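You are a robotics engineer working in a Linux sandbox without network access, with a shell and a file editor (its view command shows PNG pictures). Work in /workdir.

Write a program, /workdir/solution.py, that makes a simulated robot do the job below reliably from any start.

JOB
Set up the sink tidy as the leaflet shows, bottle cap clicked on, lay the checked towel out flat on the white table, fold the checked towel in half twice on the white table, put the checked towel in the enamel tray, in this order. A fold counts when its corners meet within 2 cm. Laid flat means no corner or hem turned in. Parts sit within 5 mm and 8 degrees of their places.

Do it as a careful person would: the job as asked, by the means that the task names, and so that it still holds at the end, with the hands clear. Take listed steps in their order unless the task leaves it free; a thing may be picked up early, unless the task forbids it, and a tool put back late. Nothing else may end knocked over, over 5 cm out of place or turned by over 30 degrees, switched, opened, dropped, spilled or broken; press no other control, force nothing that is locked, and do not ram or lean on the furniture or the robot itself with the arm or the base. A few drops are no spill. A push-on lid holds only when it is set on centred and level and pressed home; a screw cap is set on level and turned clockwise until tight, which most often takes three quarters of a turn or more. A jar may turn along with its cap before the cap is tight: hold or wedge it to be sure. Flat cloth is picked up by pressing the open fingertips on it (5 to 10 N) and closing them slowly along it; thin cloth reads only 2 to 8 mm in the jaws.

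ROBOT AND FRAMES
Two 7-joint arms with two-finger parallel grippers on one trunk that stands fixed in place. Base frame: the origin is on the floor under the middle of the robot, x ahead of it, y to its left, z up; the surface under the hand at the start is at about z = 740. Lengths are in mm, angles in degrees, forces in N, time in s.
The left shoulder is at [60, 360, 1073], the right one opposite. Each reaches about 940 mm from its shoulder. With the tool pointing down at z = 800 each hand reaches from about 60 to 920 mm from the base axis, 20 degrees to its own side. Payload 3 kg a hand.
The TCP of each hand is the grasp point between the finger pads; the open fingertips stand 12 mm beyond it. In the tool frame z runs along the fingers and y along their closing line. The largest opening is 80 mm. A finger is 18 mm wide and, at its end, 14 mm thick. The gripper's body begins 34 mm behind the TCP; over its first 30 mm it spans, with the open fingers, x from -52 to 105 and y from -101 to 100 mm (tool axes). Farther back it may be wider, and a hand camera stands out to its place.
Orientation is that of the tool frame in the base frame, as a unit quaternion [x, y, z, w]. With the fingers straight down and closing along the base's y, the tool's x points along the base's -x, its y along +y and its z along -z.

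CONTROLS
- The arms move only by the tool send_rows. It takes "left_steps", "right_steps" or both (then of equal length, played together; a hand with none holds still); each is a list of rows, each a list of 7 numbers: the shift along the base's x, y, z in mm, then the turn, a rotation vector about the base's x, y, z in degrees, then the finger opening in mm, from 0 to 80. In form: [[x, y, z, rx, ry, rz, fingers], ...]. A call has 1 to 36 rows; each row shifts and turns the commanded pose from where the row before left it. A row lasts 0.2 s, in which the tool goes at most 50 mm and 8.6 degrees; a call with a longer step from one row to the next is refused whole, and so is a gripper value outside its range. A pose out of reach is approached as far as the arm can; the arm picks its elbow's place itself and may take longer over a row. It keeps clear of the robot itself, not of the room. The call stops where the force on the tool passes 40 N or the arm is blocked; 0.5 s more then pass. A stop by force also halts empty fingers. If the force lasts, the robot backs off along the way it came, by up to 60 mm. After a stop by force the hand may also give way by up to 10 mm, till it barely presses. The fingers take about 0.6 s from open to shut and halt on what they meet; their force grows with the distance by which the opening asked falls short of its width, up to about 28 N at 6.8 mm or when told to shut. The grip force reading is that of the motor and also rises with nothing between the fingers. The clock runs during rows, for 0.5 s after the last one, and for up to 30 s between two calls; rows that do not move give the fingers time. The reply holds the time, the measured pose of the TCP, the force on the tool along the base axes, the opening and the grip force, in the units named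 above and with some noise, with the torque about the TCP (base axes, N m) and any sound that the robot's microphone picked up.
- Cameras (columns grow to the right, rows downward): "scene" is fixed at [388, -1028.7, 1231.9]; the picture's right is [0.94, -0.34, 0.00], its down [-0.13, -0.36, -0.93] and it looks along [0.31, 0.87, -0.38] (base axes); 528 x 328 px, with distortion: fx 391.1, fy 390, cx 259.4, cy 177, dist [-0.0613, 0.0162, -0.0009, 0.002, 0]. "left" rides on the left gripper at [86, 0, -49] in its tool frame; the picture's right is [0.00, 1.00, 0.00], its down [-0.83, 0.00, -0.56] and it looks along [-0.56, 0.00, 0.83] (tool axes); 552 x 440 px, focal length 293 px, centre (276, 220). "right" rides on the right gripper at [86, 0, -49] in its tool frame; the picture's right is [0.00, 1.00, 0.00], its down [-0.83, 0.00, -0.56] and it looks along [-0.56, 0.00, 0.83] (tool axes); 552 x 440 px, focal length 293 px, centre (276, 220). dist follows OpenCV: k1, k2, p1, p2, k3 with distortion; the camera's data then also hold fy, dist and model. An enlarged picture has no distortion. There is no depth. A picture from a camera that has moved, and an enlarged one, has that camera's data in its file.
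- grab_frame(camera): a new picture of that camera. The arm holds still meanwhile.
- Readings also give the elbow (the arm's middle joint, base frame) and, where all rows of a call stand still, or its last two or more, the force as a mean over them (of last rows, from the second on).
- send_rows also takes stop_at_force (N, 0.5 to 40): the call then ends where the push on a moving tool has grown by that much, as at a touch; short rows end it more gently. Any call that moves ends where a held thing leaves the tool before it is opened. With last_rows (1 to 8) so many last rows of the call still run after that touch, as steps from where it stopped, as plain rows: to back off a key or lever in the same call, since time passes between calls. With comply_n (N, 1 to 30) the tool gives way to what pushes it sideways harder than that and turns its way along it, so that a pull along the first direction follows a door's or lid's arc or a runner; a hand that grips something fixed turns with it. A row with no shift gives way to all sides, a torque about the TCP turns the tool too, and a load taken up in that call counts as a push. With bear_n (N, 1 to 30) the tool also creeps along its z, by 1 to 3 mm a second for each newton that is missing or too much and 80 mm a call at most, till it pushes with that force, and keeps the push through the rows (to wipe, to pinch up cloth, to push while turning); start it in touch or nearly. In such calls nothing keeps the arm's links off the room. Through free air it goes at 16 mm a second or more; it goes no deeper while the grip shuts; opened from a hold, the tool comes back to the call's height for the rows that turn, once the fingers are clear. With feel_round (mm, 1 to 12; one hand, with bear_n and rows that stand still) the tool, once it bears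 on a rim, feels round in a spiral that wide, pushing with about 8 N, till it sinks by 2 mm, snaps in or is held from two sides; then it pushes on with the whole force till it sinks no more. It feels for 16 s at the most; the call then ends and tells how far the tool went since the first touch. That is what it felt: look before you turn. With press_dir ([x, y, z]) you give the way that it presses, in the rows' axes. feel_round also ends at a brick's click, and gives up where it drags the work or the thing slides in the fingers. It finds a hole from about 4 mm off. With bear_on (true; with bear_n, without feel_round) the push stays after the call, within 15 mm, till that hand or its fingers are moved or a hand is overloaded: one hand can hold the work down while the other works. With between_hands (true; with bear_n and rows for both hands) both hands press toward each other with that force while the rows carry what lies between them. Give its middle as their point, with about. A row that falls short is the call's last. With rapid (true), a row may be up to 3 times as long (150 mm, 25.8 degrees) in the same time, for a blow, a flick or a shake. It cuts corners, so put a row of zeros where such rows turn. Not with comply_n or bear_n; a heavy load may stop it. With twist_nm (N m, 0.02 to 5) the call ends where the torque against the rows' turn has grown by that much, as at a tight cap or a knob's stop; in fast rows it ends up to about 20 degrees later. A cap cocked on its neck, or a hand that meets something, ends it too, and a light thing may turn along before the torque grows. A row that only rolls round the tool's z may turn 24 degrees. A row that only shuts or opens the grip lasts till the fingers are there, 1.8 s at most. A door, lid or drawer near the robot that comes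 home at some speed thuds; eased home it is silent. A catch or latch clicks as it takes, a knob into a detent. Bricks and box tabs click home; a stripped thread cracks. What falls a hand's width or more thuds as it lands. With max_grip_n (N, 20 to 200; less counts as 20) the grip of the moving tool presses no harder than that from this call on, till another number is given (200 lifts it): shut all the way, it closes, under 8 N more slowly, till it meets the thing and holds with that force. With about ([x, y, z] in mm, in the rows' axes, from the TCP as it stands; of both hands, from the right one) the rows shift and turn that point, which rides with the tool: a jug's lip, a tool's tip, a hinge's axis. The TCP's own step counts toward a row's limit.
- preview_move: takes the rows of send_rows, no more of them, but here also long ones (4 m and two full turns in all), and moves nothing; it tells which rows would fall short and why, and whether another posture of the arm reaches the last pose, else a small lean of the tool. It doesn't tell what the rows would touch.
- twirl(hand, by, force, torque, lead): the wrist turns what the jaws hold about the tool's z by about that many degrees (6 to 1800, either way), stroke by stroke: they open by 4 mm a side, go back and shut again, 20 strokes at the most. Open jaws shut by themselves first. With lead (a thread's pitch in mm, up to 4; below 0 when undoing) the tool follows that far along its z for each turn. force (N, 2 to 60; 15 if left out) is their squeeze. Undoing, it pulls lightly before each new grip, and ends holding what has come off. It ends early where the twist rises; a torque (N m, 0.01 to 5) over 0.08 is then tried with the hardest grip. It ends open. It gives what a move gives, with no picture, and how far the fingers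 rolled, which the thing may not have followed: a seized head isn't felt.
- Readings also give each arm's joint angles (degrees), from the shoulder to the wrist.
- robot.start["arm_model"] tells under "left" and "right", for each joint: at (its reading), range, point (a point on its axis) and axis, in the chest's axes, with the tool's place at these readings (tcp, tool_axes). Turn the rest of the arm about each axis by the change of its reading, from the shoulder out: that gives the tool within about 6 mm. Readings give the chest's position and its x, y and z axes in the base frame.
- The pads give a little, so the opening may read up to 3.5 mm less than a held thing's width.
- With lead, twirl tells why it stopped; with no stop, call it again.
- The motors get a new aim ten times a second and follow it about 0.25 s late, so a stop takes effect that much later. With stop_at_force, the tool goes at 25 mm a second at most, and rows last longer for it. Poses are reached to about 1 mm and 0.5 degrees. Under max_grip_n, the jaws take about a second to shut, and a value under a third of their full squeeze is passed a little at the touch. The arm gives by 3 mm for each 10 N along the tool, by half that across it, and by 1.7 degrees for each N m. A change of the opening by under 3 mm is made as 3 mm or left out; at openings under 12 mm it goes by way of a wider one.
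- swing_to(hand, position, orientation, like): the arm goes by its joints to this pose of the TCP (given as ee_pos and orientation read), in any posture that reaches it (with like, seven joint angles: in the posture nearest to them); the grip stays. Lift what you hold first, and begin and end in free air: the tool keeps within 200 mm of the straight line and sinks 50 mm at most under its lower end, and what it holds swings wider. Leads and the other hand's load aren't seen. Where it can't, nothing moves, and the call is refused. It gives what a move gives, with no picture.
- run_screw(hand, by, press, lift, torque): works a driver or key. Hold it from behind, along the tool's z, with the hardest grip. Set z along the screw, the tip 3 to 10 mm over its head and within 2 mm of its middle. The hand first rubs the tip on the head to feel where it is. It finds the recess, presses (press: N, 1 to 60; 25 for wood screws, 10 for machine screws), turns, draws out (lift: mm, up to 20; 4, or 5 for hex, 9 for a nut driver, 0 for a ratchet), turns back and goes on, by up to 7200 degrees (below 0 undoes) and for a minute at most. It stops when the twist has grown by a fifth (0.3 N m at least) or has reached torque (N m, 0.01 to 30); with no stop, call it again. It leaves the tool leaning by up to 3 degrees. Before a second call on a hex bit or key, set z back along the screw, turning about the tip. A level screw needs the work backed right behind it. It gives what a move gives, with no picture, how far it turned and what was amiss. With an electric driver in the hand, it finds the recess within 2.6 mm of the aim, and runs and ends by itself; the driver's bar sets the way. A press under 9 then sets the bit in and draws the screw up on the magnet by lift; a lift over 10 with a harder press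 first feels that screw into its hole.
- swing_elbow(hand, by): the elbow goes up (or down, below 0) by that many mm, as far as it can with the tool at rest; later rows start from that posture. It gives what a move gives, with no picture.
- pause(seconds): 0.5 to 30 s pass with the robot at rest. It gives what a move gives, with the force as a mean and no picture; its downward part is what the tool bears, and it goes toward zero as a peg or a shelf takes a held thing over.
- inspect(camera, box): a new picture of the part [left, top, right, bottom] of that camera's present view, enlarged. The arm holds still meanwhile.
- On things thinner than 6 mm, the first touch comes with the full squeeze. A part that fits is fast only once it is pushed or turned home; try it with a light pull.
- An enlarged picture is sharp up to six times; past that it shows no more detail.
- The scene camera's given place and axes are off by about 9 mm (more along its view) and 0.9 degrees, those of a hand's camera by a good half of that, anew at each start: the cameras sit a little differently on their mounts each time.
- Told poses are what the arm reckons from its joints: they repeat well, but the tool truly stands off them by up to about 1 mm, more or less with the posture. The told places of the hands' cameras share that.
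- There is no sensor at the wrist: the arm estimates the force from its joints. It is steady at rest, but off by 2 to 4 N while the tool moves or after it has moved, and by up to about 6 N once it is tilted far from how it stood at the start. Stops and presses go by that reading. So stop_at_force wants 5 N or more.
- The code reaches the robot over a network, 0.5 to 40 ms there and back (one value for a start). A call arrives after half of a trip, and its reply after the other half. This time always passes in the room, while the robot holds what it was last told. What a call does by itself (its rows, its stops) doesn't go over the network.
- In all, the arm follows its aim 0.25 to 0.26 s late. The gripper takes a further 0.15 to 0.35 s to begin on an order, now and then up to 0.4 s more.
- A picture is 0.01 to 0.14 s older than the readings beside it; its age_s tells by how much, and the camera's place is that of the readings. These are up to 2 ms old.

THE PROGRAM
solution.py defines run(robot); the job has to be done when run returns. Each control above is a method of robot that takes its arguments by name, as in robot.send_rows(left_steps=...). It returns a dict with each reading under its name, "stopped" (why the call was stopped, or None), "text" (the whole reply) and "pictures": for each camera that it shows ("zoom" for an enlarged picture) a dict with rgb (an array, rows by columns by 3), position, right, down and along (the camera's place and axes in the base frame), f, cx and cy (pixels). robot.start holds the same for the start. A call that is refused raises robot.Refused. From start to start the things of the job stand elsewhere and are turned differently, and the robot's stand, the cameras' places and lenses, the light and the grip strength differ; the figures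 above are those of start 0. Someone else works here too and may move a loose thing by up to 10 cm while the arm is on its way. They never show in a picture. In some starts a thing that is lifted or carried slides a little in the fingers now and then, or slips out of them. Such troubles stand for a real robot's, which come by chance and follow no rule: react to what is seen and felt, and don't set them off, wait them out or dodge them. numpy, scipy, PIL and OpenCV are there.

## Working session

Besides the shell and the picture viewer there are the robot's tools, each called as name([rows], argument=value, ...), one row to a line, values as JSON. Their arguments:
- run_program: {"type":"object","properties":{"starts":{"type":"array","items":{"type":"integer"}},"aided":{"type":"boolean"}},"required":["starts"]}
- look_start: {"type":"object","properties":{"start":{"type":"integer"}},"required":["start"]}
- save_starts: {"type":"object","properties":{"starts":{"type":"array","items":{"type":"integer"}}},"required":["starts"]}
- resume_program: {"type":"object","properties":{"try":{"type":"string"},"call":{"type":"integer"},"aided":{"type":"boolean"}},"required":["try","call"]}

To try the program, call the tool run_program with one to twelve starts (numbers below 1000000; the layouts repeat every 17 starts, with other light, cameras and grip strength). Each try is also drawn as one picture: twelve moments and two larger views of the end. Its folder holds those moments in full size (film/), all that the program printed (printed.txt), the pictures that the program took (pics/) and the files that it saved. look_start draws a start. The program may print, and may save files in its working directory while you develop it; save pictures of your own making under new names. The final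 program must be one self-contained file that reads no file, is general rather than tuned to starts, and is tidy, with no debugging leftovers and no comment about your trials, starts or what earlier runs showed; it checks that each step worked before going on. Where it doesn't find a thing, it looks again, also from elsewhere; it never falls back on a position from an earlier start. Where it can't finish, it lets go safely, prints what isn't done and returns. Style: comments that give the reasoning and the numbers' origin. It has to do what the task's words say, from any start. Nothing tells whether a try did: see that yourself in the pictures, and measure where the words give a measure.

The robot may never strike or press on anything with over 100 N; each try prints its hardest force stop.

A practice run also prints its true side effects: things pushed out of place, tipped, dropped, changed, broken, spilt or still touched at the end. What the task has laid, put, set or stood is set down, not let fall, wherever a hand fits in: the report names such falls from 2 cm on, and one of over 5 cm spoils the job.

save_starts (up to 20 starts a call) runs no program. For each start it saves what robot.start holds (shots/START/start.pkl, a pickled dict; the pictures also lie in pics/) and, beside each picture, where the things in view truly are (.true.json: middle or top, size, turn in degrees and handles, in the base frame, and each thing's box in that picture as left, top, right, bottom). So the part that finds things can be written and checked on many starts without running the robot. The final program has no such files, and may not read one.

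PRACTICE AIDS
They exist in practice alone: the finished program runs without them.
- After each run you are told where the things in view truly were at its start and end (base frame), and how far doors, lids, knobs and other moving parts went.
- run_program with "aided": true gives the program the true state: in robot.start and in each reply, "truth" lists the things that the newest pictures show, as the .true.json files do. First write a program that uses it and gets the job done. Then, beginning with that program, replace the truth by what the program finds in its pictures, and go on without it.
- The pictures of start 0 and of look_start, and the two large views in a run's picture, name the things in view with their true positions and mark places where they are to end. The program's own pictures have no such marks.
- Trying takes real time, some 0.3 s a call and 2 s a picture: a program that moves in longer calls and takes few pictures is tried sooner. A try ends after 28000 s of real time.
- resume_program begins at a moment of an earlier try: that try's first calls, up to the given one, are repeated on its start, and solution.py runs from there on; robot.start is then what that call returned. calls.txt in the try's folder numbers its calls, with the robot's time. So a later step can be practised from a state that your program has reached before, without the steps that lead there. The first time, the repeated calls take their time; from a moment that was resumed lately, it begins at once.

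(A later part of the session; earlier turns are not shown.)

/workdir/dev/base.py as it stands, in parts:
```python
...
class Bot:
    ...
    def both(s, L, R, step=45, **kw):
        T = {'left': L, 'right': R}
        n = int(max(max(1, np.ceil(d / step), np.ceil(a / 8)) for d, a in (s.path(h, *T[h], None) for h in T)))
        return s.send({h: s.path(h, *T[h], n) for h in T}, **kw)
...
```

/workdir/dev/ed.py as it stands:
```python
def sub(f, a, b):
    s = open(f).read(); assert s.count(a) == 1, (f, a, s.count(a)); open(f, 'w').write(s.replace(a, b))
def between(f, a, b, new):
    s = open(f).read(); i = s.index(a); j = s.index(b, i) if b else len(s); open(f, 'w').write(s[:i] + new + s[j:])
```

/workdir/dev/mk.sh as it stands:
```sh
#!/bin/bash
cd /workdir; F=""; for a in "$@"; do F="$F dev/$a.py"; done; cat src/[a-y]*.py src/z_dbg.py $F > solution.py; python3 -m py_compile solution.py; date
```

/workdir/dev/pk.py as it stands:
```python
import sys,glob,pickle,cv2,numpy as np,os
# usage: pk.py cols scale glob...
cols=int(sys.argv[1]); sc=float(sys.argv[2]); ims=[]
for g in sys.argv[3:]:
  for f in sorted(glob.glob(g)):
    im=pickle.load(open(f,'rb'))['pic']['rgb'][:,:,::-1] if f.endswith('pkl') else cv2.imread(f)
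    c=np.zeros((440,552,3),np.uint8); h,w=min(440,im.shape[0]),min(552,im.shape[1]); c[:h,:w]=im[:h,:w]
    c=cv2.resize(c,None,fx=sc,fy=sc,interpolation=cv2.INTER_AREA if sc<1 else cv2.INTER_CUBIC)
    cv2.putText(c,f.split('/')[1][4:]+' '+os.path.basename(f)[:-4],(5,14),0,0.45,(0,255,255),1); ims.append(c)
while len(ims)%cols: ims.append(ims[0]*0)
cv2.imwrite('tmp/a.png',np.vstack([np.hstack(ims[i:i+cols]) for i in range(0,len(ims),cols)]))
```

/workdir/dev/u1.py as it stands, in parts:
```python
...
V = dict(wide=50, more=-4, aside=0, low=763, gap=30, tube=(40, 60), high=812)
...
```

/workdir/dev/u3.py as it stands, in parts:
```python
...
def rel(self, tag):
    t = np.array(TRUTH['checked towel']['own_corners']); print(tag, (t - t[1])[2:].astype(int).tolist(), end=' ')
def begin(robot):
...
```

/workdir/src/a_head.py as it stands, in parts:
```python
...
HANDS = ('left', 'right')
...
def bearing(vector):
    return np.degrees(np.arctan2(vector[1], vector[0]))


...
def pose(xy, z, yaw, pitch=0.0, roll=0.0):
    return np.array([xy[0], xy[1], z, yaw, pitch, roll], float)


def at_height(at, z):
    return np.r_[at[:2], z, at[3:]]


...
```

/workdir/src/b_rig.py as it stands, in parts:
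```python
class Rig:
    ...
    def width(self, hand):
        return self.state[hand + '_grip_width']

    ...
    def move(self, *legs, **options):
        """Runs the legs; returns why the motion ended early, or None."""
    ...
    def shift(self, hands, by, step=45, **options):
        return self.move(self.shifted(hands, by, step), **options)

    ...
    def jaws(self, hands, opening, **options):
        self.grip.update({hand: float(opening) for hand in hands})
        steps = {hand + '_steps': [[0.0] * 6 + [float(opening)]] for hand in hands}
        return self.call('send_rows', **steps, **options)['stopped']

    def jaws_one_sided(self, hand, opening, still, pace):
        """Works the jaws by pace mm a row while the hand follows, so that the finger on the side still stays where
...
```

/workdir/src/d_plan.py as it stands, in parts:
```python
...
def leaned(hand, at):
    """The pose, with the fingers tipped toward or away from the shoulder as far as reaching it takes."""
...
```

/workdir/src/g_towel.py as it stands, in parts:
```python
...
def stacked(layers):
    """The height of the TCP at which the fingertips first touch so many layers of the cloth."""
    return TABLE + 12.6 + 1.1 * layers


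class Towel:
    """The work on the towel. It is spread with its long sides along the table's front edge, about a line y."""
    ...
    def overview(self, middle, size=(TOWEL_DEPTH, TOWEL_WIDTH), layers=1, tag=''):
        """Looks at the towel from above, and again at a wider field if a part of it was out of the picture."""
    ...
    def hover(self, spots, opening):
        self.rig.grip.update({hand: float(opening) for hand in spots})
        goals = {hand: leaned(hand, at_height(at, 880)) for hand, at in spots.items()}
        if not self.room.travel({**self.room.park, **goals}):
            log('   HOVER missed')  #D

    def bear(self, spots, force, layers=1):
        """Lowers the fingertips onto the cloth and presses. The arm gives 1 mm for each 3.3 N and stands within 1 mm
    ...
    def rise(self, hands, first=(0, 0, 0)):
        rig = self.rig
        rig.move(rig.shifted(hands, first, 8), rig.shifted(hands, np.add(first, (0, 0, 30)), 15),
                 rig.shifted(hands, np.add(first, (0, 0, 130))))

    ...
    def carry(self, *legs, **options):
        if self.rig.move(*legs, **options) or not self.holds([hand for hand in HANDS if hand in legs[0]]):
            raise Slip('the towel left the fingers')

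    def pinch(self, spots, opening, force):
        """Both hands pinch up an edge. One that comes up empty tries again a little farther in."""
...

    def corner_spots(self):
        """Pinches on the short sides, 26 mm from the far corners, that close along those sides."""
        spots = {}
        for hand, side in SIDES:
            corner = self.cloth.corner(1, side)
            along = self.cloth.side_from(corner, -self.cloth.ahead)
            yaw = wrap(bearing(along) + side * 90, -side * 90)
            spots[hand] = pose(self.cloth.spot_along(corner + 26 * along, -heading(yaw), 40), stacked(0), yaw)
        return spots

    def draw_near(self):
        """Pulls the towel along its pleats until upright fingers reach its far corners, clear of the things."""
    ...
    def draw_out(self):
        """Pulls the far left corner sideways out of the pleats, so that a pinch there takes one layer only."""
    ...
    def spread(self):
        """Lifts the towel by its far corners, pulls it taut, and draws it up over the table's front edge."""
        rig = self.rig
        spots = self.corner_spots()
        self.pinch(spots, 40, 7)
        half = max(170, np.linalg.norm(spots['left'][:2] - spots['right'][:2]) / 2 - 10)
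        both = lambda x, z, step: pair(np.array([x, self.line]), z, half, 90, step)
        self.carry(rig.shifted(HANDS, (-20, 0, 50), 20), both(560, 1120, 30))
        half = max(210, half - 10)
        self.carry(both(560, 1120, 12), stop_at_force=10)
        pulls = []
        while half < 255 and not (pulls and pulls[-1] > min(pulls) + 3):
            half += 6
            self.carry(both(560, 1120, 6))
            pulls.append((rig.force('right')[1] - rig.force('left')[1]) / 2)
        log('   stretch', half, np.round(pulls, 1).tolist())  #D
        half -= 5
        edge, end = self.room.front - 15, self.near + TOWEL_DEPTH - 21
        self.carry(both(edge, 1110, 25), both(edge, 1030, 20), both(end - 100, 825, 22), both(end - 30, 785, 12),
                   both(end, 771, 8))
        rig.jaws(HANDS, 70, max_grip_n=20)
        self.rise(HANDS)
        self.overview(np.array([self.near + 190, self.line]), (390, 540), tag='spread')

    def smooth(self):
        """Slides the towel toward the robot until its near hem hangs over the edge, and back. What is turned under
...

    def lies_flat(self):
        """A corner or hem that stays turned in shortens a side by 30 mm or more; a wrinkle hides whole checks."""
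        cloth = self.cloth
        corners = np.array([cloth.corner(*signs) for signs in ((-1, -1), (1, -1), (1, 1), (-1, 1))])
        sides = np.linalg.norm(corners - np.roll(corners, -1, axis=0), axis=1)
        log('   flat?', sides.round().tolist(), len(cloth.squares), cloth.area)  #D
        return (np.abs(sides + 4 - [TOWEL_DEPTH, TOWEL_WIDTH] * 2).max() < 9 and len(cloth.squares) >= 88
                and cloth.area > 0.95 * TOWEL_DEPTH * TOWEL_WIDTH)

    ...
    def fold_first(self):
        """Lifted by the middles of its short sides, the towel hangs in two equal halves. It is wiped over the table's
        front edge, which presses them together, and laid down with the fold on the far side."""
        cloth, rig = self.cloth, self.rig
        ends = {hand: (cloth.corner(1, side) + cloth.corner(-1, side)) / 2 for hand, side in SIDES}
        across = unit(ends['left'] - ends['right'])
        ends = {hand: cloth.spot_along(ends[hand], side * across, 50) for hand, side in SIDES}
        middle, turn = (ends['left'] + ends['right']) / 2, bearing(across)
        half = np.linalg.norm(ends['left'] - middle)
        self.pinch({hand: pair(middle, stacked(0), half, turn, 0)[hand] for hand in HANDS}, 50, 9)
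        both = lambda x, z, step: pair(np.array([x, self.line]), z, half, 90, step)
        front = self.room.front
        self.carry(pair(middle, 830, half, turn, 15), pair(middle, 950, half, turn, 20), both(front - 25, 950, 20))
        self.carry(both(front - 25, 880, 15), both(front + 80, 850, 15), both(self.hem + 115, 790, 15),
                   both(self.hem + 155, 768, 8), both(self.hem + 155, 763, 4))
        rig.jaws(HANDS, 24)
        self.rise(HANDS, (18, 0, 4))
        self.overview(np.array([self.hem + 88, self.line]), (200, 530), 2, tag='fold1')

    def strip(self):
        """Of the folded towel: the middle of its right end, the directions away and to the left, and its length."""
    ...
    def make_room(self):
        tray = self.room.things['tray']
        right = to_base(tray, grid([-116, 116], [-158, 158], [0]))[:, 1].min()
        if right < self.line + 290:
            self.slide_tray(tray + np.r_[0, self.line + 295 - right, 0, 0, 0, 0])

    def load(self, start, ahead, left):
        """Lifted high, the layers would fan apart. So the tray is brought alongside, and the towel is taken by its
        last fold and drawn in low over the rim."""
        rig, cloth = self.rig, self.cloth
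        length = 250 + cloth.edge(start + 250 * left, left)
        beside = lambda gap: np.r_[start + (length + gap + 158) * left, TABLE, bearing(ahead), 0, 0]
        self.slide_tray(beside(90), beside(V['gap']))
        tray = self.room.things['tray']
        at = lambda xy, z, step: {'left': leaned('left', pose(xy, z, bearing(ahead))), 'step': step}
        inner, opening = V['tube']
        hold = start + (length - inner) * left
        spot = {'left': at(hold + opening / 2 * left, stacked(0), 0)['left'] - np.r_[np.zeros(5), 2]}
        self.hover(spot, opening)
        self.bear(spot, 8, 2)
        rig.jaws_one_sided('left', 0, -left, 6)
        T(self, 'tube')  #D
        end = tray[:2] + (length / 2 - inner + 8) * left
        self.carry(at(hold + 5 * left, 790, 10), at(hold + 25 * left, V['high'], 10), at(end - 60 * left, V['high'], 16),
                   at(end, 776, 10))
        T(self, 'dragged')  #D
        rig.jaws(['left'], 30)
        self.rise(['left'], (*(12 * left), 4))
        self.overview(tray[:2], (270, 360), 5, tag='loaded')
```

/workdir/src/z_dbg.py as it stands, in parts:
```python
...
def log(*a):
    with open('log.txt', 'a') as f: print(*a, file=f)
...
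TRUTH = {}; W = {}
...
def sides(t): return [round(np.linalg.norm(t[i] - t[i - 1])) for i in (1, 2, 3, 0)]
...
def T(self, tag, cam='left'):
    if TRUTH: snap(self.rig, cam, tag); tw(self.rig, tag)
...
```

```bash
cd /workdir && cat > /tmp/e.py <<'EOF'
exec(open('dev/ed.py').read())
f='src/g_towel.py'
sub(f,"""        self.carry(both(edge, 1110, 25), both(edge, 1030, 20), both(end - 100, 825, 22), both(end - 30, 785, 12),
                   both(end, 771, 8))
""","""        # The far hem hangs from the fingers; they come down backward, so that it trails and is not turned under.
        self.carry(both(edge, 1110, 25), both(edge, 1030, 20), both(end - 100, 835, 22), both(end + 5, 808, 15),
                   both(end - 20, 769, 8))
""")
sub(f,"""    def corner_spots(self):
        \"\"\"Pinches on the short sides, 26 mm from the far corners, that close along those sides.\"\"\"""","""    def corner_spots(self, back=26):
        \"\"\"Pinches on the short sides, so far back from the far corners, that close along those sides.\"\"\"""")
sub(f,"corner + 26 * along","corner + back * along")
sub(f,"""    def lies_flat(self):""","""    def shake_hem(self):
        \"\"\"Lifts the far part until the hem hangs free and unrolls, and lays it down trailing.\"\"\"
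        rig, ahead = self.rig, self.cloth.ahead
        self.pinch(self.corner_spots(70), 40, 7)
        moved = lambda x, z, step: {**{hand: leaned(hand, at_height(rig.aim[hand], z) + np.r_[x * ahead, 0, 0, 0, 0])
                                       for hand in HANDS}, 'step': step}
        self.carry(moved(0, 870, 20), moved(35, 850, 15), moved(-45, 769, 10))
        rig.jaws(HANDS, 70, max_grip_n=20)
        self.rise(HANDS)
        self.overview(self.cloth.middle, (390, 540), tag='shaken')

    def lies_flat(self):""")
sub(f,"middle, turn = (ends['left'] + ends['right']) / 2, bearing(across)","middle, turn = (ends['left'] + ends['right']) / 2, bearing(across) + 0.5")
sub(f,"(length / 2 - inner + 8) * left","(length / 2 - inner + 20) * left")
EOF
python3 /tmp/e.py
cat > dev/u4.py <<'EOF'
def fold2(self):
    rig = self.rig; start, ahead, left, length = self.strip(); flap = 50; opening = flap + 8
    log('   strip', start, round(bearing(ahead), 1), length)
    at = lambda s, z, step, aside=0, r=0: {'left': leaned('left', pose(start + s * left + aside * ahead, z, bearing(ahead), 0, r)), 'step': step}
    spot = {'left': at(length - flap + opening / 2, 752, 0, V['lane'], -2)['left']}
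    self.hover(spot, opening); self.bear(spot, 10, 1); rig.jaws_one_sided('left', 0, -left, 6); w = [rig.width('left')]; T(self, 'shut')
    radius = (length - 2 * flap + V['more']) / 2; s0 = length - flap; s1 = s0 - 2 * radius; h = V['plateau']
    if not h: self.carry(*[at(s0 - radius * (1 - np.cos(k)), 752 + 16 * k / np.pi + 0.92 * radius * np.sin(k), 24, V['lane'] + V['aside'] * k / np.pi) for k in np.linspace(0, np.pi, 25)[1:]])
    else:
        way = [(s0 - 4, 752 + 0.3 * h, 15), (s0 - 0.2 * h, 752 + 0.7 * h, 20), (s0 - 0.6 * h, 752 + h, 24), (s1 + 150, 752 + h, 24), (s1 + 20, 752 + 16 + (h - 16) * 20 / 150, 20), (s1, 768, 10)]
        self.carry(*[at(s, z, st, V['lane'] + V['aside'] * (s0 - s) / (s0 - s1)) for s, z, st in way])
    T(self, 'placed'); w.append(rig.width('left'))
    rig.jaws_one_sided('left', 30, left, 10)
    rig.shift(['left'], (0, 0, 130), 30); T(self, 'opened'); rel(self, f"\nh{h} {w} opened")
    pin = {'left': pose(start + 232 * left, stacked(0), bearing(left) - 180, -15)}
    over = lambda s, z, step, a=0: {'right': pose(start + s * left + a * ahead, z, bearing(left), -15 * np.clip(s / 100, 0, 1)), 'step': step}
    self.hover({**pin, 'right': over(20, 0, 0)['right']}, 70); self.bear(pin, 7, 4)
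    for a, b in ((0, 0), (-20, -35), (20, 35)):
        rig.move(over(100, 795, 30, a), over(100, V['low'], 12, a), over(-5, V['low'], 10, b), over(-10, 800, 15, b))
        T(self, 'stroked', 'right'); rel(self, '')
    self.rise(HANDS)
    self.overview(start + 128 * left, (230, 320), 4, tag='fold2')
    return start, ahead, left
def run(robot):
    room, s = begin(robot); k = ORDER.index(s)
    V.update(plateau=(0, 150, 90)[k % 3], more=-14, lane=-8, low=760, high=806, gap=55, aside=-4, tube=((24, 36), (32, 44))[k // 3 % 2]); log(V)
    try:
        towel = Towel(room); home = room.things['tray'].copy(); log('line', towel.line, 'front', room.front)
        towel.make_room()
        towel.overview(np.array(TRUTH['checked towel']['corners']).mean(0)[:2], (420, 330), tag='pleated')
        towel.draw_near(); towel.draw_out(); towel.spread(); towel.smooth(); ok = towel.lies_flat(); print(ok, end=' ')
        if not ok or k % 4 == 0: towel.shake_hem(); towel.smooth(); print('shaken', towel.lies_flat(), end=' ')
        towel.fold_first()
        s = fold2(towel); print('\ntube', V['tube'], end=' ')
        towel.load(*s)
    except GiveUp as e: print('GAVE UP', e)
ORDER = [0, 1, 2, 4, 5, 6, 9, 10, 11, 13, 14, 16]
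EOF
dev/mk.sh u1 u3 u4
```

```text
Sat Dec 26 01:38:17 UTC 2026
```

run_program(starts=[0,1,2,4,5,6,9,10,11,13,14,16], aided=true)

```text
start 0: the program ran to its end; ended at 397 s after 179 calls; force stops 2, the hardest at 40 N; side effects: none; picture: runs/048_start0/film.png
truly, at the start (base frame, mm): sink tidy middle [501.0, -283.0, 756.0], turned 154.0 degrees; dish sponge middle [700.0, -323.0, 769.0], turned -46.0 degrees; brush cup middle [405.0, -141.0, 773.0], turned -103.0 degrees; pot brush middle [437.0, -440.0, 790.0], turned 97.0 degrees; soap bottle middle [525.0, -425.0, 797.0], turned -146.0 degrees; bottle cap middle [484.0, -151.0, 753.0], turned 22.0 degrees; checked towel middle [543.0, 118.0, 753.0], its own corners [[408.0, -19.0, 741.0], [729.0, 38.0, 741.0], [683.0, 244.0, 741.0], [356.0, 197.0, 741.0]], 39% lying open; white table top [675.0, 70.0, 740.0], turned 90.0 degrees; towel tray top [580.0, 492.0, 744.0], turned -73.0 degrees; sink tidy leaflet middle [865.0, -258.0, 873.0], turned -86.0 degrees; enamel tray middle [580.0, 492.0, 754.0], turned -73.0 degrees
truly, at the end (base frame, mm): sink tidy middle [501.0, -283.0, 756.0], turned 154.0 degrees; dish sponge middle [700.0, -323.0, 769.0], turned -46.0 degrees; brush cup middle [405.0, -141.0, 773.0], turned -103.0 degrees; pot brush middle [437.0, -440.0, 790.0], turned 97.0 degrees; soap bottle middle [525.0, -425.0, 797.0], turned -146.0 degrees; bottle cap middle [484.0, -151.0, 753.0], turned 22.0 degrees; checked towel middle [393.0, 539.0, 754.0], its own corners [[459.0, 316.0, 741.0], [301.0, 393.0, 768.0], [234.0, 705.0, 745.0], [335.0, 415.0, 773.0]], 42% lying open; white table top [675.0, 70.0, 740.0], turned 90.0 degrees; towel tray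 top [353.0, 575.0, 744.0], turned 6.0 degrees; enamel tray middle [353.0, 575.0, 754.0], turned 6.0 degrees
flat [356, 518, 352, 511] 745.0; True flat [207, 512, 190, 515] 761.0; shaken False F1 [-160   96] [218  99]; F1 [-160   96] [218  99]; 
h0 [10.6, 2.7] opened [[-32, 251, -3], [9, 19, 2]]  [[-33, 251, -3], [10, 15, 2]]  [[-30, 251, -4], [11, 16, 2]]  [[-27, 245, -4], [13, 15, 2]] fold2 385 [[157, -95], [-37, 237], [13, 15]]; fold2 385 [[157, -95], [-37, 237], [13, 15]]; 
tube (24, 36) loaded 449 [[158, -77], [-67, 312], [34, 22]];

start 1: the program ran to its end; ended at 111 s after 56 calls; force stops 0; side effects: red towel is still touched; picture: runs/048_start1/film.png
truly, at the start (base frame, mm): sink tidy middle [646.0, -353.0, 756.0], turned 104.0 degrees; dish sponge middle [804.0, -208.0, 769.0], turned 76.0 degrees; brush cup middle [484.0, -126.0, 773.0], turned 142.0 degrees; pot brush middle [471.0, -431.0, 790.0], turned -110.0 degrees; soap bottle middle [797.0, -317.0, 797.0], turned 29.0 degrees; bottle cap middle [691.0, -201.0, 753.0], turned 121.0 degrees; checked towel middle [659.0, 128.0, 753.0], its own corners [[506.0, 11.0, 741.0], [832.0, 25.0, 741.0], [812.0, 240.0, 743.0], [484.0, 232.0, 741.0]], 39% lying open; white table top [775.0, 70.0, 740.0], turned 90.0 degrees; towel tray top [650.0, 488.0, 744.0], turned -78.0 degrees; enamel tray middle [650.0, 488.0, 754.0], turned -78.0 degrees
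truly, at the end (base frame, mm): sink tidy middle [646.0, -353.0, 756.0], turned 104.0 degrees; dish sponge middle [804.0, -208.0, 769.0], turned 76.0 degrees; brush cup middle [484.0, -126.0, 773.0], turned 142.0 degrees; pot brush middle [471.0, -431.0, 790.0], turned -110.0 degrees; soap bottle middle [797.0, -317.0, 797.0], turned 29.0 degrees; bottle cap middle [691.0, -201.0, 753.0], turned 121.0 degrees; checked towel middle [555.0, 139.0, 864.0], its own corners [[548.0, -117.0, 863.0], [570.0, 28.0, 1094.0], [643.0, 288.0, 741.0], [556.0, 332.0, 741.0]], 19% lying open; white table top [775.0, 70.0, 740.0], turned 90.0 degrees; towel tray top [650.0, 732.0, 744.0], turned -78.0 degrees; enamel tray middle [650.0, 732.0, 754.0], turned -78.0 degrees
GAVE UP the towel left the fingers

start 2: the program ran to its end; ended at 319 s after 139 calls; force stops 0; side effects: none; picture: runs/048_start2/film.png
truly, at the start (base frame, mm): sink tidy middle [609.0, -203.0, 756.0], turned 89.0 degrees; dish sponge middle [761.0, -268.0, 769.0], turned 138.0 degrees; brush cup middle [544.0, -384.0, 773.0], turned -134.0 degrees; pot brush middle [626.0, -448.0, 790.0], turned -7.0 degrees; soap bottle middle [770.0, -157.0, 797.0], turned -179.0 degrees; bottle cap middle [458.0, -405.0, 753.0], turned -19.0 degrees; checked towel middle [654.0, 69.0, 753.0], its own corners [[467.0, 23.0, 741.0], [771.0, -95.0, 741.0], [839.0, 110.0, 742.0], [535.0, 234.0, 741.0]], 40% lying open; white table top [775.0, 70.0, 740.0], turned 90.0 degrees; towel tray top [747.0, 500.0, 744.0], turned -79.0 degrees
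truly, at the end (base frame, mm): sink tidy middle [609.0, -203.0, 756.0], turned 89.0 degrees; dish sponge middle [761.0, -268.0, 769.0], turned 138.0 degrees; brush cup middle [544.0, -384.0, 773.0], turned -134.0 degrees; pot brush middle [626.0, -448.0, 790.0], turned -7.0 degrees; soap bottle middle [770.0, -157.0, 797.0], turned -179.0 degrees; bottle cap middle [458.0, -405.0, 753.0], turned -19.0 degrees; checked towel middle [534.0, 478.0, 747.0], its own corners [[479.0, 326.0, 746.0], [472.0, 332.0, 745.0], [471.0, 359.0, 750.0], [469.0, 355.0, 749.0]], 27% lying open; white table top [775.0, 70.0, 740.0], turned 90.0 degrees; towel tray top [535.0, 473.0, 744.0], turned 0.0 degrees; enamel tray middle [535.0, 473.0, 754.0], turned 0.0 degrees
flat [355, 516, 353, 512] 745.0; True F1 [-3  6] [3 7]; 
h90 [9.0, 3.9] opened [[0, 79, 12], [-2, 52, 34]]  [[-3, 16, 5], [-6, 17, 4]]  [[-3, 15, 4], [-6, 16, 3]]  [[-3, 15, 5], [-6, 16, 3]] fold2 25 [[4, -7], [-3, 16], [-6, 16]]; 
tube (24, 36) loaded 34 [[7, -6], [-1, 27], [-3, 23]];

start 4: the program ran to its end; ended at 304 s after 129 calls; force stops 0; side effects: none; picture: runs/048_start4/film.png
truly, at the start (base frame, mm): sink tidy middle [568.0, -382.0, 756.0], turned -89.0 degrees; dish sponge middle [447.0, -419.0, 769.0], turned 113.0 degrees; brush cup middle [608.0, -208.0, 773.0], turned 59.0 degrees; pot brush middle [591.0, -505.0, 790.0], turned 111.0 degrees; soap bottle middle [777.0, -445.0, 797.0], turned -57.0 degrees; bottle cap middle [786.0, -341.0, 753.0], turned 35.0 degrees; checked towel middle [617.0, 6.0, 753.0], its own corners [[466.0, -114.0, 741.0], [791.0, -97.0, 741.0], [768.0, 119.0, 743.0], [440.0, 108.0, 741.0]], 40% lying open; white table top [775.0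, 20.0, 740.0], turned 90.0 degrees; towel tray top [621.0, 330.0, 744.0], turned -92.0 degrees; enamel tray middle [621.0, 330.0, 754.0], turned -92.0 degrees
truly, at the end (base frame, mm): sink tidy middle [568.0, -382.0, 756.0], turned -89.0 degrees; dish sponge middle [447.0, -419.0, 769.0], turned 113.0 degrees; brush cup middle [608.0, -208.0, 773.0], turned 59.0 degrees; pot brush middle [591.0, -505.0, 790.0], turned 111.0 degrees; soap bottle middle [777.0, -445.0, 797.0], turned -57.0 degrees; bottle cap middle [786.0, -341.0, 753.0], turned 35.0 degrees; checked towel middle [519.0, 355.0, 748.0], its own corners [[434.0, 252.0, 746.0], [431.0, 257.0, 745.0], [428.0, 235.0, 747.0], [423.0, 220.0, 745.0]], 28% lying open; white table top [775.0, 20.0, 740.0], turned 90.0 degrees; towel tray top [535.0, 364.0, 744.0], turned 1.0 degrees; enamel tray middle [535.0, 364.0, 754.0], turned 1.0 degrees
flat [356, 515, 352, 510] 745.0; True F1 [-3  7] [4 7]; 
h0 [12.9, 3.5] opened [[12, 90, 7], [2, 78, 8]]  [[10, -29, 2], [-4, -41, 0]]  [[8, -37, 2], [-5, -42, 0]]  [[7, -36, 2], [-4, -42, 0]] fold2 42 [[3, -7], [7, -36], [-4, -42]]; 
tube (32, 44) loaded 38 [[3, -5], [-3, -22], [-8, -37]];

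start 5: the program ran to its end; ended at 422 s after 180 calls; force stops 1, the hardest at 40 N; side effects: none; picture: runs/048_start5/film.png
truly, at the start (base frame, mm): sink tidy middle [578.0, -408.0, 756.0], turned -125.0 degrees; dish sponge middle [714.0, -125.0, 769.0], turned -78.0 degrees; brush cup middle [398.0, -261.0, 773.0], turned -160.0 degrees; pot brush middle [499.0, -164.0, 790.0], turned -48.0 degrees; soap bottle middle [594.0, -224.0, 797.0], turned 150.0 degrees; bottle cap middle [346.0, -396.0, 753.0], turned 93.0 degrees; checked towel middle [568.0, 117.0, 753.0], its own corners [[387.0, 52.0, 741.0], [702.0, -34.0, 741.0], [747.0, 177.0, 747.0], [433.0, 268.0, 741.0]], 39% lying open; white table top [675.0, 70.0, 740.0], turned 90.0 degrees; towel tray top [567.0, 452.0, 744.0], turned -97.0 degrees; enamel tray middle [567.0, 452.0, 754.0], turned -97.0 degrees; sink tidy leaflet middle [869.0, -265.0, 873.0], turned -87.0 degrees
truly, at the end (base frame, mm): sink tidy middle [578.0, -408.0, 756.0], turned -125.0 degrees; dish sponge middle [714.0, -125.0, 769.0], turned -78.0 degrees; brush cup middle [398.0, -261.0, 773.0], turned -160.0 degrees; pot brush middle [499.0, -164.0, 790.0], turned -48.0 degrees; soap bottle middle [594.0, -224.0, 797.0], turned 150.0 degrees; bottle cap middle [346.0, -396.0, 753.0], turned 93.0 degrees; checked towel middle [404.0, 496.0, 754.0], its own corners [[476.0, 233.0, 741.0], [309.0, 329.0, 741.0], [323.0, 760.0, 768.0], [338.0, 448.0, 745.0]], 45% lying open; white table top [675.0, 70.0, 740.0], turned 90.0 degrees; towel tray top [360.0, 606.0, 744.0], turned 5.0 degrees; enamel tray middle [360.0, 606.0, 754.0], turned 5.0 degrees
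flat [355, 517, 352, 513] 747.0; True flat [214, 512, 191, 514] 761.0; shaken False F1 [-154  111] [255  32]; 
h150 [3.7, 2.2] opened [[35, 280, 5], [55, 3, 6]]  [[25, 257, 2], [40, 8, 3]]  [[24, 257, 2], [45, 9, 2]]  [[24, 257, 2], [45, 9, 3]] fold2 391 [[152, -112], [24, 257], [45, 9]]; fold2 391 [[152, -112], [24, 257], [45, 9]]; 
tube (32, 44) loaded 549 [[167, -96], [14, 431], [29, 119]];

start 6: the program ran to its end; ended at 330 s after 141 calls; force stops 0; side effects: none; picture: runs/048_start6/film.png
truly, at the start (base frame, mm): sink tidy middle [513.0, -355.0, 756.0], turned 58.0 degrees; dish sponge middle [580.0, -150.0, 769.0], turned -112.0 degrees; brush cup middle [467.0, -193.0, 773.0], turned 142.0 degrees; pot brush middle [305.0, -273.0, 790.0], turned 16.0 degrees; soap bottle middle [678.0, -315.0, 797.0], turned 2.0 degrees; bottle cap middle [367.0, -187.0, 753.0], turned -106.0 degrees; checked towel middle [499.0, 157.0, 751.0], its own corners [[341.0, 42.0, 741.0], [667.0, 41.0, 741.0], [658.0, 255.0, 741.0], [327.0, 261.0, 741.0]], 43% lying open; white table top [625.0, 70.0, 740.0], turned 90.0 degrees; towel tray top [478.0, 461.0, 744.0], turned -69.0 degrees; sink tidy leaflet middle [842.0, -181.0, 873.0], turned -84.0 degrees; enamel tray middle [478.0, 461.0, 754.0], turned -69.0 degrees
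truly, at the end (base frame, mm): sink tidy middle [513.0, -355.0, 756.0], turned 58.0 degrees; dish sponge middle [580.0, -150.0, 769.0], turned -112.0 degrees; brush cup middle [467.0, -193.0, 773.0], turned 142.0 degrees; pot brush middle [305.0, -273.0, 790.0], turned 16.0 degrees; soap bottle middle [678.0, -315.0, 797.0], turned 2.0 degrees; bottle cap middle [367.0, -187.0, 753.0], turned -106.0 degrees; checked towel middle [456.0, 503.0, 747.0], its own corners [[374.0, 366.0, 746.0], [371.0, 370.0, 745.0], [371.0, 403.0, 752.0], [374.0, 382.0, 749.0]], 27% lying open; white table top [625.0, 70.0, 740.0], turned 90.0 degrees; towel tray top [469.0, 492.0, 744.0], turned 0.0 degrees; enamel tray middle [469.0, 492.0, 754.0], turned 0.0 degrees
flat [355, 517, 354, 511] 745.0; True F1 [-2  3] [3 7]; 
h90 [4.4, 4.4] opened [[-2, 31, 12], [0, 12, 4]]  [[-3, 31, 12], [0, 12, 4]]  [[-3, 26, 7], [0, 12, 4]]  [[-3, 26, 7], [0, 12, 4]] fold2 31 [[2, -4], [-3, 26], [0, 12]]; 
tube (32, 44) loaded 38 [[3, -4], [0, 33], [3, 12]];

start 9: the program ran to its end; ended at 297 s after 127 calls; force stops 0; side effects: none; picture: runs/048_start9/film.png
truly, at the start (base frame, mm): sink tidy middle [607.0, -199.0, 756.0], turned 22.0 degrees; dish sponge middle [711.0, -361.0, 769.0], turned 92.0 degrees; brush cup middle [454.0, -204.0, 773.0], turned 21.0 degrees; pot brush middle [613.0, -357.0, 790.0], turned 174.0 degrees; soap bottle middle [570.0, -459.0, 797.0], turned 115.0 degrees; bottle cap middle [339.0, -458.0, 753.0], turned 97.0 degrees; checked towel middle [565.0, 65.0, 753.0], its own corners [[374.0, 39.0, 741.0], [664.0, -111.0, 741.0], [754.0, 87.0, 743.0], [465.0, 242.0, 741.0]], 39% lying open; white table top [675.0, 20.0, 740.0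], turned 90.0 degrees; towel tray top [630.0, 354.0, 744.0], turned -98.0 degrees; sink tidy leaflet middle [891.0, -318.0, 873.0], turned -80.0 degrees; enamel tray middle [630.0, 354.0, 754.0], turned -98.0 degrees
truly, at the end (base frame, mm): sink tidy middle [607.0, -199.0, 756.0], turned 22.0 degrees; dish sponge middle [711.0, -361.0, 769.0], turned 92.0 degrees; brush cup middle [454.0, -204.0, 773.0], turned 21.0 degrees; pot brush middle [613.0, -357.0, 790.0], turned 174.0 degrees; soap bottle middle [570.0, -459.0, 797.0], turned 115.0 degrees; bottle cap middle [339.0, -458.0, 753.0], turned 97.0 degrees; checked towel middle [466.0, 436.0, 748.0], its own corners [[384.0, 310.0, 748.0], [381.0, 309.0, 746.0], [397.0, 315.0, 756.0], [393.0, 304.0, 753.0]], 27% lying open; white table top [675.0, 20.0, 740.0], turned 90.0 degrees; towel tray top [471.0, 422.0, 744.0], turned 0.0 degrees; enamel tray middle [471.0, 422.0, 754.0], turned 0.0 degrees
flat [354, 516, 352, 512] 746.0; True F1 [-1  5] [2 7]; 
h0 [3.4, 3.4] opened [[29, 94, 5], [1, 40, 24]]  [[14, 4, 11], [10, -12, 10]]  [[14, 0, 12], [10, -12, 9]]  [[13, -1, 12], [10, -12, 8]] fold2 18 [[1, -5], [13, -1], [10, -12]]; 
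tube (24, 36) loaded 20 [[3, 1], [16, 6], [12, -5]];

start 10: the program ran to its end; ended at 326 s after 143 calls; force stops 0; side effects: none; picture: runs/048_start10/film.png
truly, at the start (base frame, mm): sink tidy middle [581.0, -275.0, 756.0], turned 75.0 degrees; dish sponge middle [733.0, -298.0, 769.0], turned -147.0 degrees; brush cup middle [833.0, -188.0, 773.0], turned 158.0 degrees; pot brush middle [667.0, -513.0, 790.0], turned 166.0 degrees; soap bottle middle [564.0, -446.0, 797.0], turned -83.0 degrees; bottle cap middle [598.0, -522.0, 753.0], turned 57.0 degrees; checked towel middle [678.0, 27.0, 753.0], its own corners [[527.0, -92.0, 741.0], [852.0, -75.0, 741.0], [831.0, 138.0, 742.0], [501.0, 128.0, 741.0]], 40% lying open; white table top [825.0, 20.0, 740.0], turned 90.0 degrees; towel tray top [690.0, 390.0, 744.0], turned -78.0 degrees; enamel tray middle [690.0, 390.0, 754.0], turned -78.0 degrees
truly, at the end (base frame, mm): sink tidy middle [581.0, -275.0, 756.0], turned 75.0 degrees; dish sponge middle [733.0, -298.0, 769.0], turned -147.0 degrees; brush cup middle [833.0, -188.0, 773.0], turned 158.0 degrees; pot brush middle [667.0, -513.0, 790.0], turned 166.0 degrees; soap bottle middle [564.0, -446.0, 797.0], turned -83.0 degrees; bottle cap middle [598.0, -522.0, 753.0], turned 57.0 degrees; checked towel middle [575.0, 440.0, 747.0], its own corners [[493.0, 310.0, 746.0], [490.0, 314.0, 745.0], [487.0, 330.0, 749.0], [489.0, 317.0, 748.0]], 27% lying open; white table top [825.0, 20.0, 740.0], turned 90.0 degrees; towel tray top [586.0, 428.0, 744.0], turned 0.0 degrees; enamel tray middle [586.0, 428.0, 754.0], turned 0.0 degrees
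flat [355, 515, 353, 513] 744.0; True F1 [-4  7] [4 6]; 
h150 [13.4, 13.4] opened [[5, 70, 15], [-2, 55, 23]]  [[1, 2, 5], [-2, 0, 3]]  [[0, 1, 5], [-2, -1, 3]]  [[0, 1, 5], [-2, -1, 3]] fold2 9 [[3, -7], [0, 1], [-2, -1]]; 
tube (24, 36) loaded 21 [[3, -4], [-3, 16], [-1, 3]];

start 11: the program ran to its end; ended at 416 s after 182 calls; force stops 1, the hardest at 40 N; side effects: none; picture: runs/048_start11/film.png
truly, at the start (base frame, mm): sink tidy middle [556.0, -380.0, 756.0], turned -90.0 degrees; dish sponge middle [619.0, -236.0, 769.0], turned 80.0 degrees; brush cup middle [526.0, -233.0, 773.0], turned -110.0 degrees; pot brush middle [516.0, -545.0, 790.0], turned 99.0 degrees; soap bottle middle [441.0, -412.0, 797.0], turned 74.0 degrees; bottle cap middle [587.0, -508.0, 753.0], turned -112.0 degrees; checked towel middle [628.0, 12.0, 753.0], its own corners [[480.0, -111.0, 741.0], [805.0, -85.0, 741.0], [780.0, 127.0, 742.0], [449.0, 109.0, 741.0]], 40% lying open; white table top [725.0, 20.0, 740.0], turned 90.0 degrees; towel tray top [669.0, 431.0, 744.0], turned -73.0 degrees; sink tidy leaflet middle [900.0, -331.0, 873.0], turned -83.0 degrees
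truly, at the end (base frame, mm): sink tidy middle [556.0, -380.0, 756.0], turned -90.0 degrees; dish sponge middle [619.0, -236.0, 769.0], turned 80.0 degrees; brush cup middle [526.0, -233.0, 773.0], turned -110.0 degrees; pot brush middle [516.0, -545.0, 790.0], turned 99.0 degrees; soap bottle middle [441.0, -412.0, 797.0], turned 74.0 degrees; bottle cap middle [587.0, -508.0, 753.0], turned -112.0 degrees; checked towel middle [473.0, 453.0, 753.0], its own corners [[516.0, 265.0, 741.0], [372.0, 346.0, 745.0], [331.0, 507.0, 783.0], [465.0, 418.0, 751.0]], 36% lying open; white table top [725.0, 20.0, 740.0], turned 90.0 degrees; towel tray top [443.0, 483.0, 744.0], turned -3.0 degrees; enamel tray middle [443.0, 483.0, 754.0], turned -3.0 degrees
flat [354, 517, 353, 511] 746.0; True flat [210, 511, 187, 514] 761.0; shaken False F1 [-149   99] [216  98]; F1 [-149   99] [216  98]; 
h90 [2.3, 2.3] opened [[32, 222, 10], [65, 129, 9]]  [[30, 220, 3], [73, 108, 7]]  [[30, 220, 3], [73, 109, 8]]  [[18, 159, 3], [94, 59, 8]] fold2 306 [[148, -99], [16, 177], [94, 58]]; fold2 306 [[148, -99], [16, 177], [94, 58]]; 
tube (24, 36) loaded 307 [[144, -81], [-41, 161], [93, 72]];

start 13: the program ran to its end; ended at 330 s after 147 calls; force stops 0; side effects: none; picture: runs/048_start13/film.png
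truly, at the start (base frame, mm): sink tidy middle [422.0, -391.0, 756.0], turned -86.0 degrees; dish sponge middle [534.0, -273.0, 769.0], turned -12.0 degrees; brush cup middle [565.0, -406.0, 773.0], turned 86.0 degrees; pot brush middle [330.0, -244.0, 790.0], turned -163.0 degrees; soap bottle middle [418.0, -130.0, 797.0], turned 108.0 degrees; bottle cap middle [294.0, -412.0, 753.0], turned -124.0 degrees; checked towel middle [533.0, 79.0, 753.0], its own corners [[353.0, 10.0, 741.0], [668.0, -71.0, 741.0], [711.0, 141.0, 742.0], [395.0, 227.0, 741.0]], 39% lying open; white table top [625.0, 70.0, 740.0], turned 90.0 degrees; towel tray top [564.0, 404.0, 744.0], turned -69.0 degrees; enamel tray middle [564.0, 404.0, 754.0], turned -69.0 degrees; sink tidy leaflet middle [820.0, -266.0, 873.0], turned -98.0 degrees
truly, at the end (base frame, mm): sink tidy middle [422.0, -391.0, 756.0], turned -86.0 degrees; dish sponge middle [534.0, -273.0, 769.0], turned -12.0 degrees; brush cup middle [565.0, -406.0, 773.0], turned 86.0 degrees; pot brush middle [330.0, -244.0, 790.0], turned -163.0 degrees; soap bottle middle [418.0, -130.0, 797.0], turned 108.0 degrees; bottle cap middle [294.0, -412.0, 753.0], turned -124.0 degrees; checked towel middle [450.0, 469.0, 748.0], its own corners [[366.0, 366.0, 746.0], [364.0, 368.0, 745.0], [370.0, 344.0, 752.0], [357.0, 332.0, 749.0]], 29% lying open; white table top [625.0, 70.0, 740.0], turned 90.0 degrees; towel tray top [457.0, 465.0, 744.0], turned 1.0 degrees; enamel tray middle [457.0, 465.0, 754.0], turned 1.0 degrees; sink tidy leaflet middle [820.0, -266.0, 873.0], turned -98.0 degrees
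flat [353, 515, 351, 513] 745.0; flat [353, 515, 351, 513] 745.0; True F1 [-3  4] [5 5]; 
h0 [10.4, 4.2] opened [[12, 89, 9], [-3, 74, 7]]  [[16, -28, 12], [-5, -40, 7]]  [[12, -30, 11], [-5, -39, 7]]  [[11, -30, 7], [-4, -39, 7]] fold2 40 [[3, -4], [11, -30], [-4, -39]]; 
tube (32, 44) loaded 37 [[2, -2], [6, -24], [-7, -36]];

start 14: the program ran to its end; ended at 327 s after 141 calls; force stops 0; side effects: none; picture: runs/048_start14/film.png
truly, at the start (base frame, mm): sink tidy middle [651.0, -427.0, 756.0], turned 88.0 degrees; dish sponge middle [656.0, -252.0, 769.0], turned -161.0 degrees; brush cup middle [525.0, -396.0, 773.0], turned -123.0 degrees; pot brush middle [445.0, -340.0, 790.0], turned 96.0 degrees; soap bottle middle [630.0, -565.0, 797.0], turned -135.0 degrees; bottle cap middle [550.0, -255.0, 753.0], turned -83.0 degrees; checked towel middle [630.0, 1.0, 753.0], its own corners [[511.0, -150.0, 741.0], [823.0, -58.0, 741.0], [753.0, 145.0, 742.0], [435.0, 59.0, 741.0]], 40% lying open; white table top [725.0, -30.0, 740.0], turned 90.0 degrees; towel tray top [629.0, 381.0, 744.0], turned -83.0 degrees
truly, at the end (base frame, mm): sink tidy middle [651.0, -427.0, 756.0], turned 88.0 degrees; dish sponge middle [656.0, -252.0, 769.0], turned -161.0 degrees; brush cup middle [525.0, -396.0, 773.0], turned -123.0 degrees; pot brush middle [445.0, -340.0, 790.0], turned 96.0 degrees; soap bottle middle [630.0, -565.0, 797.0], turned -135.0 degrees; bottle cap middle [550.0, -255.0, 753.0], turned -83.0 degrees; checked towel middle [475.0, 389.0, 748.0], its own corners [[391.0, 246.0, 747.0], [411.0, 243.0, 747.0], [385.0, 302.0, 748.0], [384.0, 284.0, 746.0]], 27% lying open; white table top [725.0, -30.0,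 740.0], turned 90.0 degrees; towel tray top [486.0, 369.0, 744.0], turned 1.0 degrees; enamel tray middle [486.0, 369.0, 754.0], turned 1.0 degrees
flat [356, 515, 351, 510] 745.0; True F1 [21  0] [ 3 -1]; 
h150 [5.0, 4.0] opened [[-23, 44, 4], [-23, 25, 2]]  [[-24, 44, 4], [-23, 25, 2]]  [[-24, 44, 4], [-23, 25, 2]]  [[-22, 43, 4], [-23, 24, 2]] fold2 48 [[-21, -1], [-22, 43], [-23, 24]]; 
tube (32, 44) loaded 64 [[-20, 3], [-26, 59], [-27, 41]];

start 16: the program ran to its end; ended at 291 s after 116 calls; force stops 0; side effects: none; picture: runs/048_start16/film.png
truly, at the start (base frame, mm): sink tidy middle [671.0, -328.0, 756.0], turned -47.0 degrees; dish sponge middle [568.0, -133.0, 769.0], turned 110.0 degrees; brush cup middle [370.0, -210.0, 773.0], turned -44.0 degrees; pot brush middle [488.0, -375.0, 790.0], turned 40.0 degrees; soap bottle middle [521.0, -234.0, 797.0], turned 51.0 degrees; bottle cap middle [484.0, -457.0, 753.0], turned 135.0 degrees; checked towel middle [516.0, 81.0, 750.0], its own corners [[394.0, -72.0, 741.0], [709.0, 12.0, 741.0], [646.0, 216.0, 741.0], [323.0, 137.0, 741.0]], 44% lying open; white table top [675.0, 70.0, 740.0], turned 90.0 degrees; towel tray top [510.0, 395.0, 744.0], turned -101.0 degrees; enamel tray middle [510.0, 395.0, 754.0], turned -101.0 degrees; sink tidy leaflet middle [910.0, -220.0, 873.0], turned -90.0 degrees
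truly, at the end (base frame, mm): sink tidy middle [671.0, -328.0, 756.0], turned -47.0 degrees; dish sponge middle [568.0, -133.0, 769.0], turned 110.0 degrees; brush cup middle [370.0, -210.0, 773.0], turned -44.0 degrees; pot brush middle [488.0, -375.0, 790.0], turned 40.0 degrees; soap bottle middle [521.0, -234.0, 797.0], turned 51.0 degrees; bottle cap middle [484.0, -457.0, 753.0], turned 135.0 degrees; checked towel middle [464.0, 487.0, 747.0], its own corners [[403.0, 337.0, 750.0], [400.0, 343.0, 745.0], [391.0, 378.0, 759.0], [393.0, 362.0, 750.0]], 27% lying open; white table top [675.0, 70.0, 740.0], turned 90.0 degrees; towel tray top [465.0, 494.0, 744.0], turned 0.0 degrees; enamel tray middle [465.0, 494.0, 754.0], turned 0.0 degrees
flat [355, 516, 354, 510] 744.0; True F1 [0 6] [2 8]; 
h90 [12.0, 4.6] opened [[-14, 86, 13], [-8, 66, 32]]  [[-10, 33, 18], [-11, 19, 5]]  [[-10, 26, 12], [-10, 20, 5]]  [[-11, 31, 17], [-10, 20, 5]] fold2 41 [[0, -6], [-11, 31], [-10, 20]]; 
tube (32, 44) loaded 44 [[3, -6], [-9, 35], [-7, 19]];
```

```bash
cd /workdir && ls runs/048_start6/ | tr '\n' ' ' && python3 dev/pk.py 5 0.7 'runs/048_start6/*_shut.pkl' 'runs/048_start6/*_placed.pkl' 'runs/048_start6/*_opened.pkl' 'runs/048_start6/*_fold2.pkl' 'runs/048_start6/*_loaded.pkl' 'runs/048_start16/*_shut.pkl' 'runs/048_start16/*_placed.pkl' 'runs/048_start16/*_opened.pkl' 'runs/048_start16/*_fold2.pkl' 'runs/048_start16/*_loaded.pkl' 'runs/048_start4/*_shut.pkl' 'runs/048_start4/*_placed.pkl' 'runs/048_start4/*_opened.pkl' 'runs/048_start4/*_fold2.pkl' 'runs/048_start4/*_loaded.pkl' 'runs/048_start5/*_shaken.pkl' 'runs/048_start0/*_shaken.pkl' 'runs/048_start14/*_smooth.pkl' 'runs/048_start14/*_fold1.pkl' 'runs/048_start1/*_drawn.pkl'; cat runs/048_start1/log.txt | tail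 -12; grep -A3 -E "towel (smooth|shaken)" runs/048_start5/log.txt | cut -c1-250;  grep -A5 -E "towel (smooth|fold1)" runs/048_start14/log.txt | cut -c1-250
```

```text
001_survey.pkl 002_survey.pkl 003_survey.pkl 004_survey.pkl 005_tray_orbit.pkl 006_tray_orbit.pkl 007_tray_orbit.pkl 009_pleated.pkl 010_drawn.pkl 011_spread.pkl 012_hung.pkl 013_hung.pkl 014_smooth.pkl 015_fold1.pkl 016_shut.pkl 017_placed.pkl 018_opened.pkl 019_stroked.pkl 020_stroked.pkl 021_stroked.pkl 022_fold2.pkl 024_tube.pkl 025_dragged.pkl 026_loaded.pkl calls.txt film film.png log.txt pics printed.txt solution.py    rim 2.9
   tray [650.0, 732.0, 740.0, -78.0, 0.0, 0.0] [650.0, 731.0, 740.0, -78.0, 0.0, 0.0]
  [40] towel pleated [[506, 11, 741], [832, 25, 741], [812, 240, 743], [484, 232, 741]] 780.0 0.39 sides [326, 216, 328, 222] spread 405 w 80.0 80.0
   cloth 69495 8 True [352. 229.] 0 [[504, 18], [829, 26], [812, 239], [482, 240]]
  [63] towel nearer [[436, 5, 742], [771, 26, 741], [740, 243, 741], [426, 226, 741]] 780.0 0.44 sides [336, 219, 314, 221] spread 399 w 80.0 79.6
   cloth 77962 6 True [371. 250.] -2 [[439, 7], [768, 26], [740, 240], [423, 252]]
   bear 5 [[-0.6], [1.6], [2.7], [4.4]] [749.5]
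  [83] towel drawn [[436, 5, 742], [771, 25, 741], [727, 335, 741], [417, 222, 741]] 780.0 0.53 sides [336, 313, 330, 218] spread 440 w 80.0 79.6
   cloth 92960 12 True [351. 324.] 8 [[446, 7], [770, 28], [725, 334], [412, 250]]
   bear 7 [[0.1, 3.1], [2.5, 5.0], [4.7, 6.4], [6.9, 6.3]] [748.9, 750.0]
   held [8.0, 2.5]
   STOP stopped in row 2 (left hand): the held thing left the tool; the commanded pose is now the  [[561.0, 538.0, 1121.0, -90.0, 0.0, -0.0], [556.0, 42.0, 1119.0, 90.0, -0.0, -0.0]]
  [174] towel smooth [[335, 29, 741], [690, 33, 741], [689, 550, 747], [337, 542, 741]] 747.0 1.0 sides [355, 517, 352, 513] spread 630 w 79.9 79.5
   cloth 181674 96 True [362. 527.] -1 [[337, 32], [687, 35], [689, 551], [339, 541]]
   flat? [350.0, 516.0, 350.0, 509.0] 96 181674
   bear 7 [[0.5, 3.8], [1.6, 6.3], [4.2, 6.1], [6.3, 5.8]] [748.9, 751.1]
--
  [203] towel shaken [[425, 32, 741], [633, 39, 764], [619, 545, 759], [432, 544, 741]] 765.0 0.59 sides [209, 506, 188, 512] spread 549 w 79.9 79.5
   cloth 103639 46 True [215. 529.] 0 [[426, 36], [634, 29], [624, 554], [435, 543]]
   bear 4.5 [[0.0, 5.3], [0.8, 5.3], [1.7, 5.4], [4.4, 4.8]] [749.6, 752.9]
  [227] towel hung [[295, 32, 689], [457, 41, 763], [440, 544, 758], [290, 540, 695]] 765.0 0.48 sides [178, 503, 163, 508] spread 537 w 79.9 79.9
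--
  [256] towel smooth [[482, 27, 741], [696, 35, 747], [682, 547, 752], [491, 541, 741]] 761.0 0.6 sides [214, 512, 191, 514] spread 557 w 79.5 79.9
   cloth 106228 41 True [220. 528.] -1 [[482, 30], [695, 33], [684, 551], [493, 540]]
   flat? [213.0, 518.0, 191.0, 510.0] 41 106228
   bear 9 [[2.7, 9.7], [3.4, 9.8], [5.7, 9.9], [7.4, 9.8]] [754.3, 751.6]
  [184] towel smooth [[384, -110, 741], [740, -110, 741], [742, 405, 741], [391, 400, 741]] 745.0 1.0 sides [356, 515, 351, 510] spread 627 w 80.0 79.4
   cloth 180220 96 True [361. 524.] -1 [[387, -105], [738, -108], [741, 405], [395, 399]]
   flat? [351.0, 513.0, 346.0, 504.0] 96 180220
   bear 9 [[4.5, 4.1], [6.9, 7.1]] [750.5, 750.5]
   held [2.5, 2.3]
  [219] towel fold1 [[405, -122, 741], [426, -122, 741], [402, 394, 741], [399, 395, 743]] 762.0 0.52 sides [21, 517, 4, 517] spread 518 w 80.0 80.0
   cloth 88697 44 True [184. 527.] 0 [[407, -118], [578, -106], [575, 408], [401, 394]]
   strip [ 490.91220715 -110.01617319] 0.7 508.0351550430888
   bear 10 [[6.1], [8.9]] [750.2]
  [239] towel shut [[404, -120, 741], [425, -120, 741], [420, 385, 741], [424, 384, 743]] 770.0 0.49 sides [21, 505, 5, 504] spread 505 w 5.0 80.0
  [246] towel placed [[404, -120, 741], [425, -120, 741], [416, -14, 750], [423, -9, 763]] 783.0 0.27 sides [21, 107, 16, 115] spread 115 w 4.0 80.0
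```

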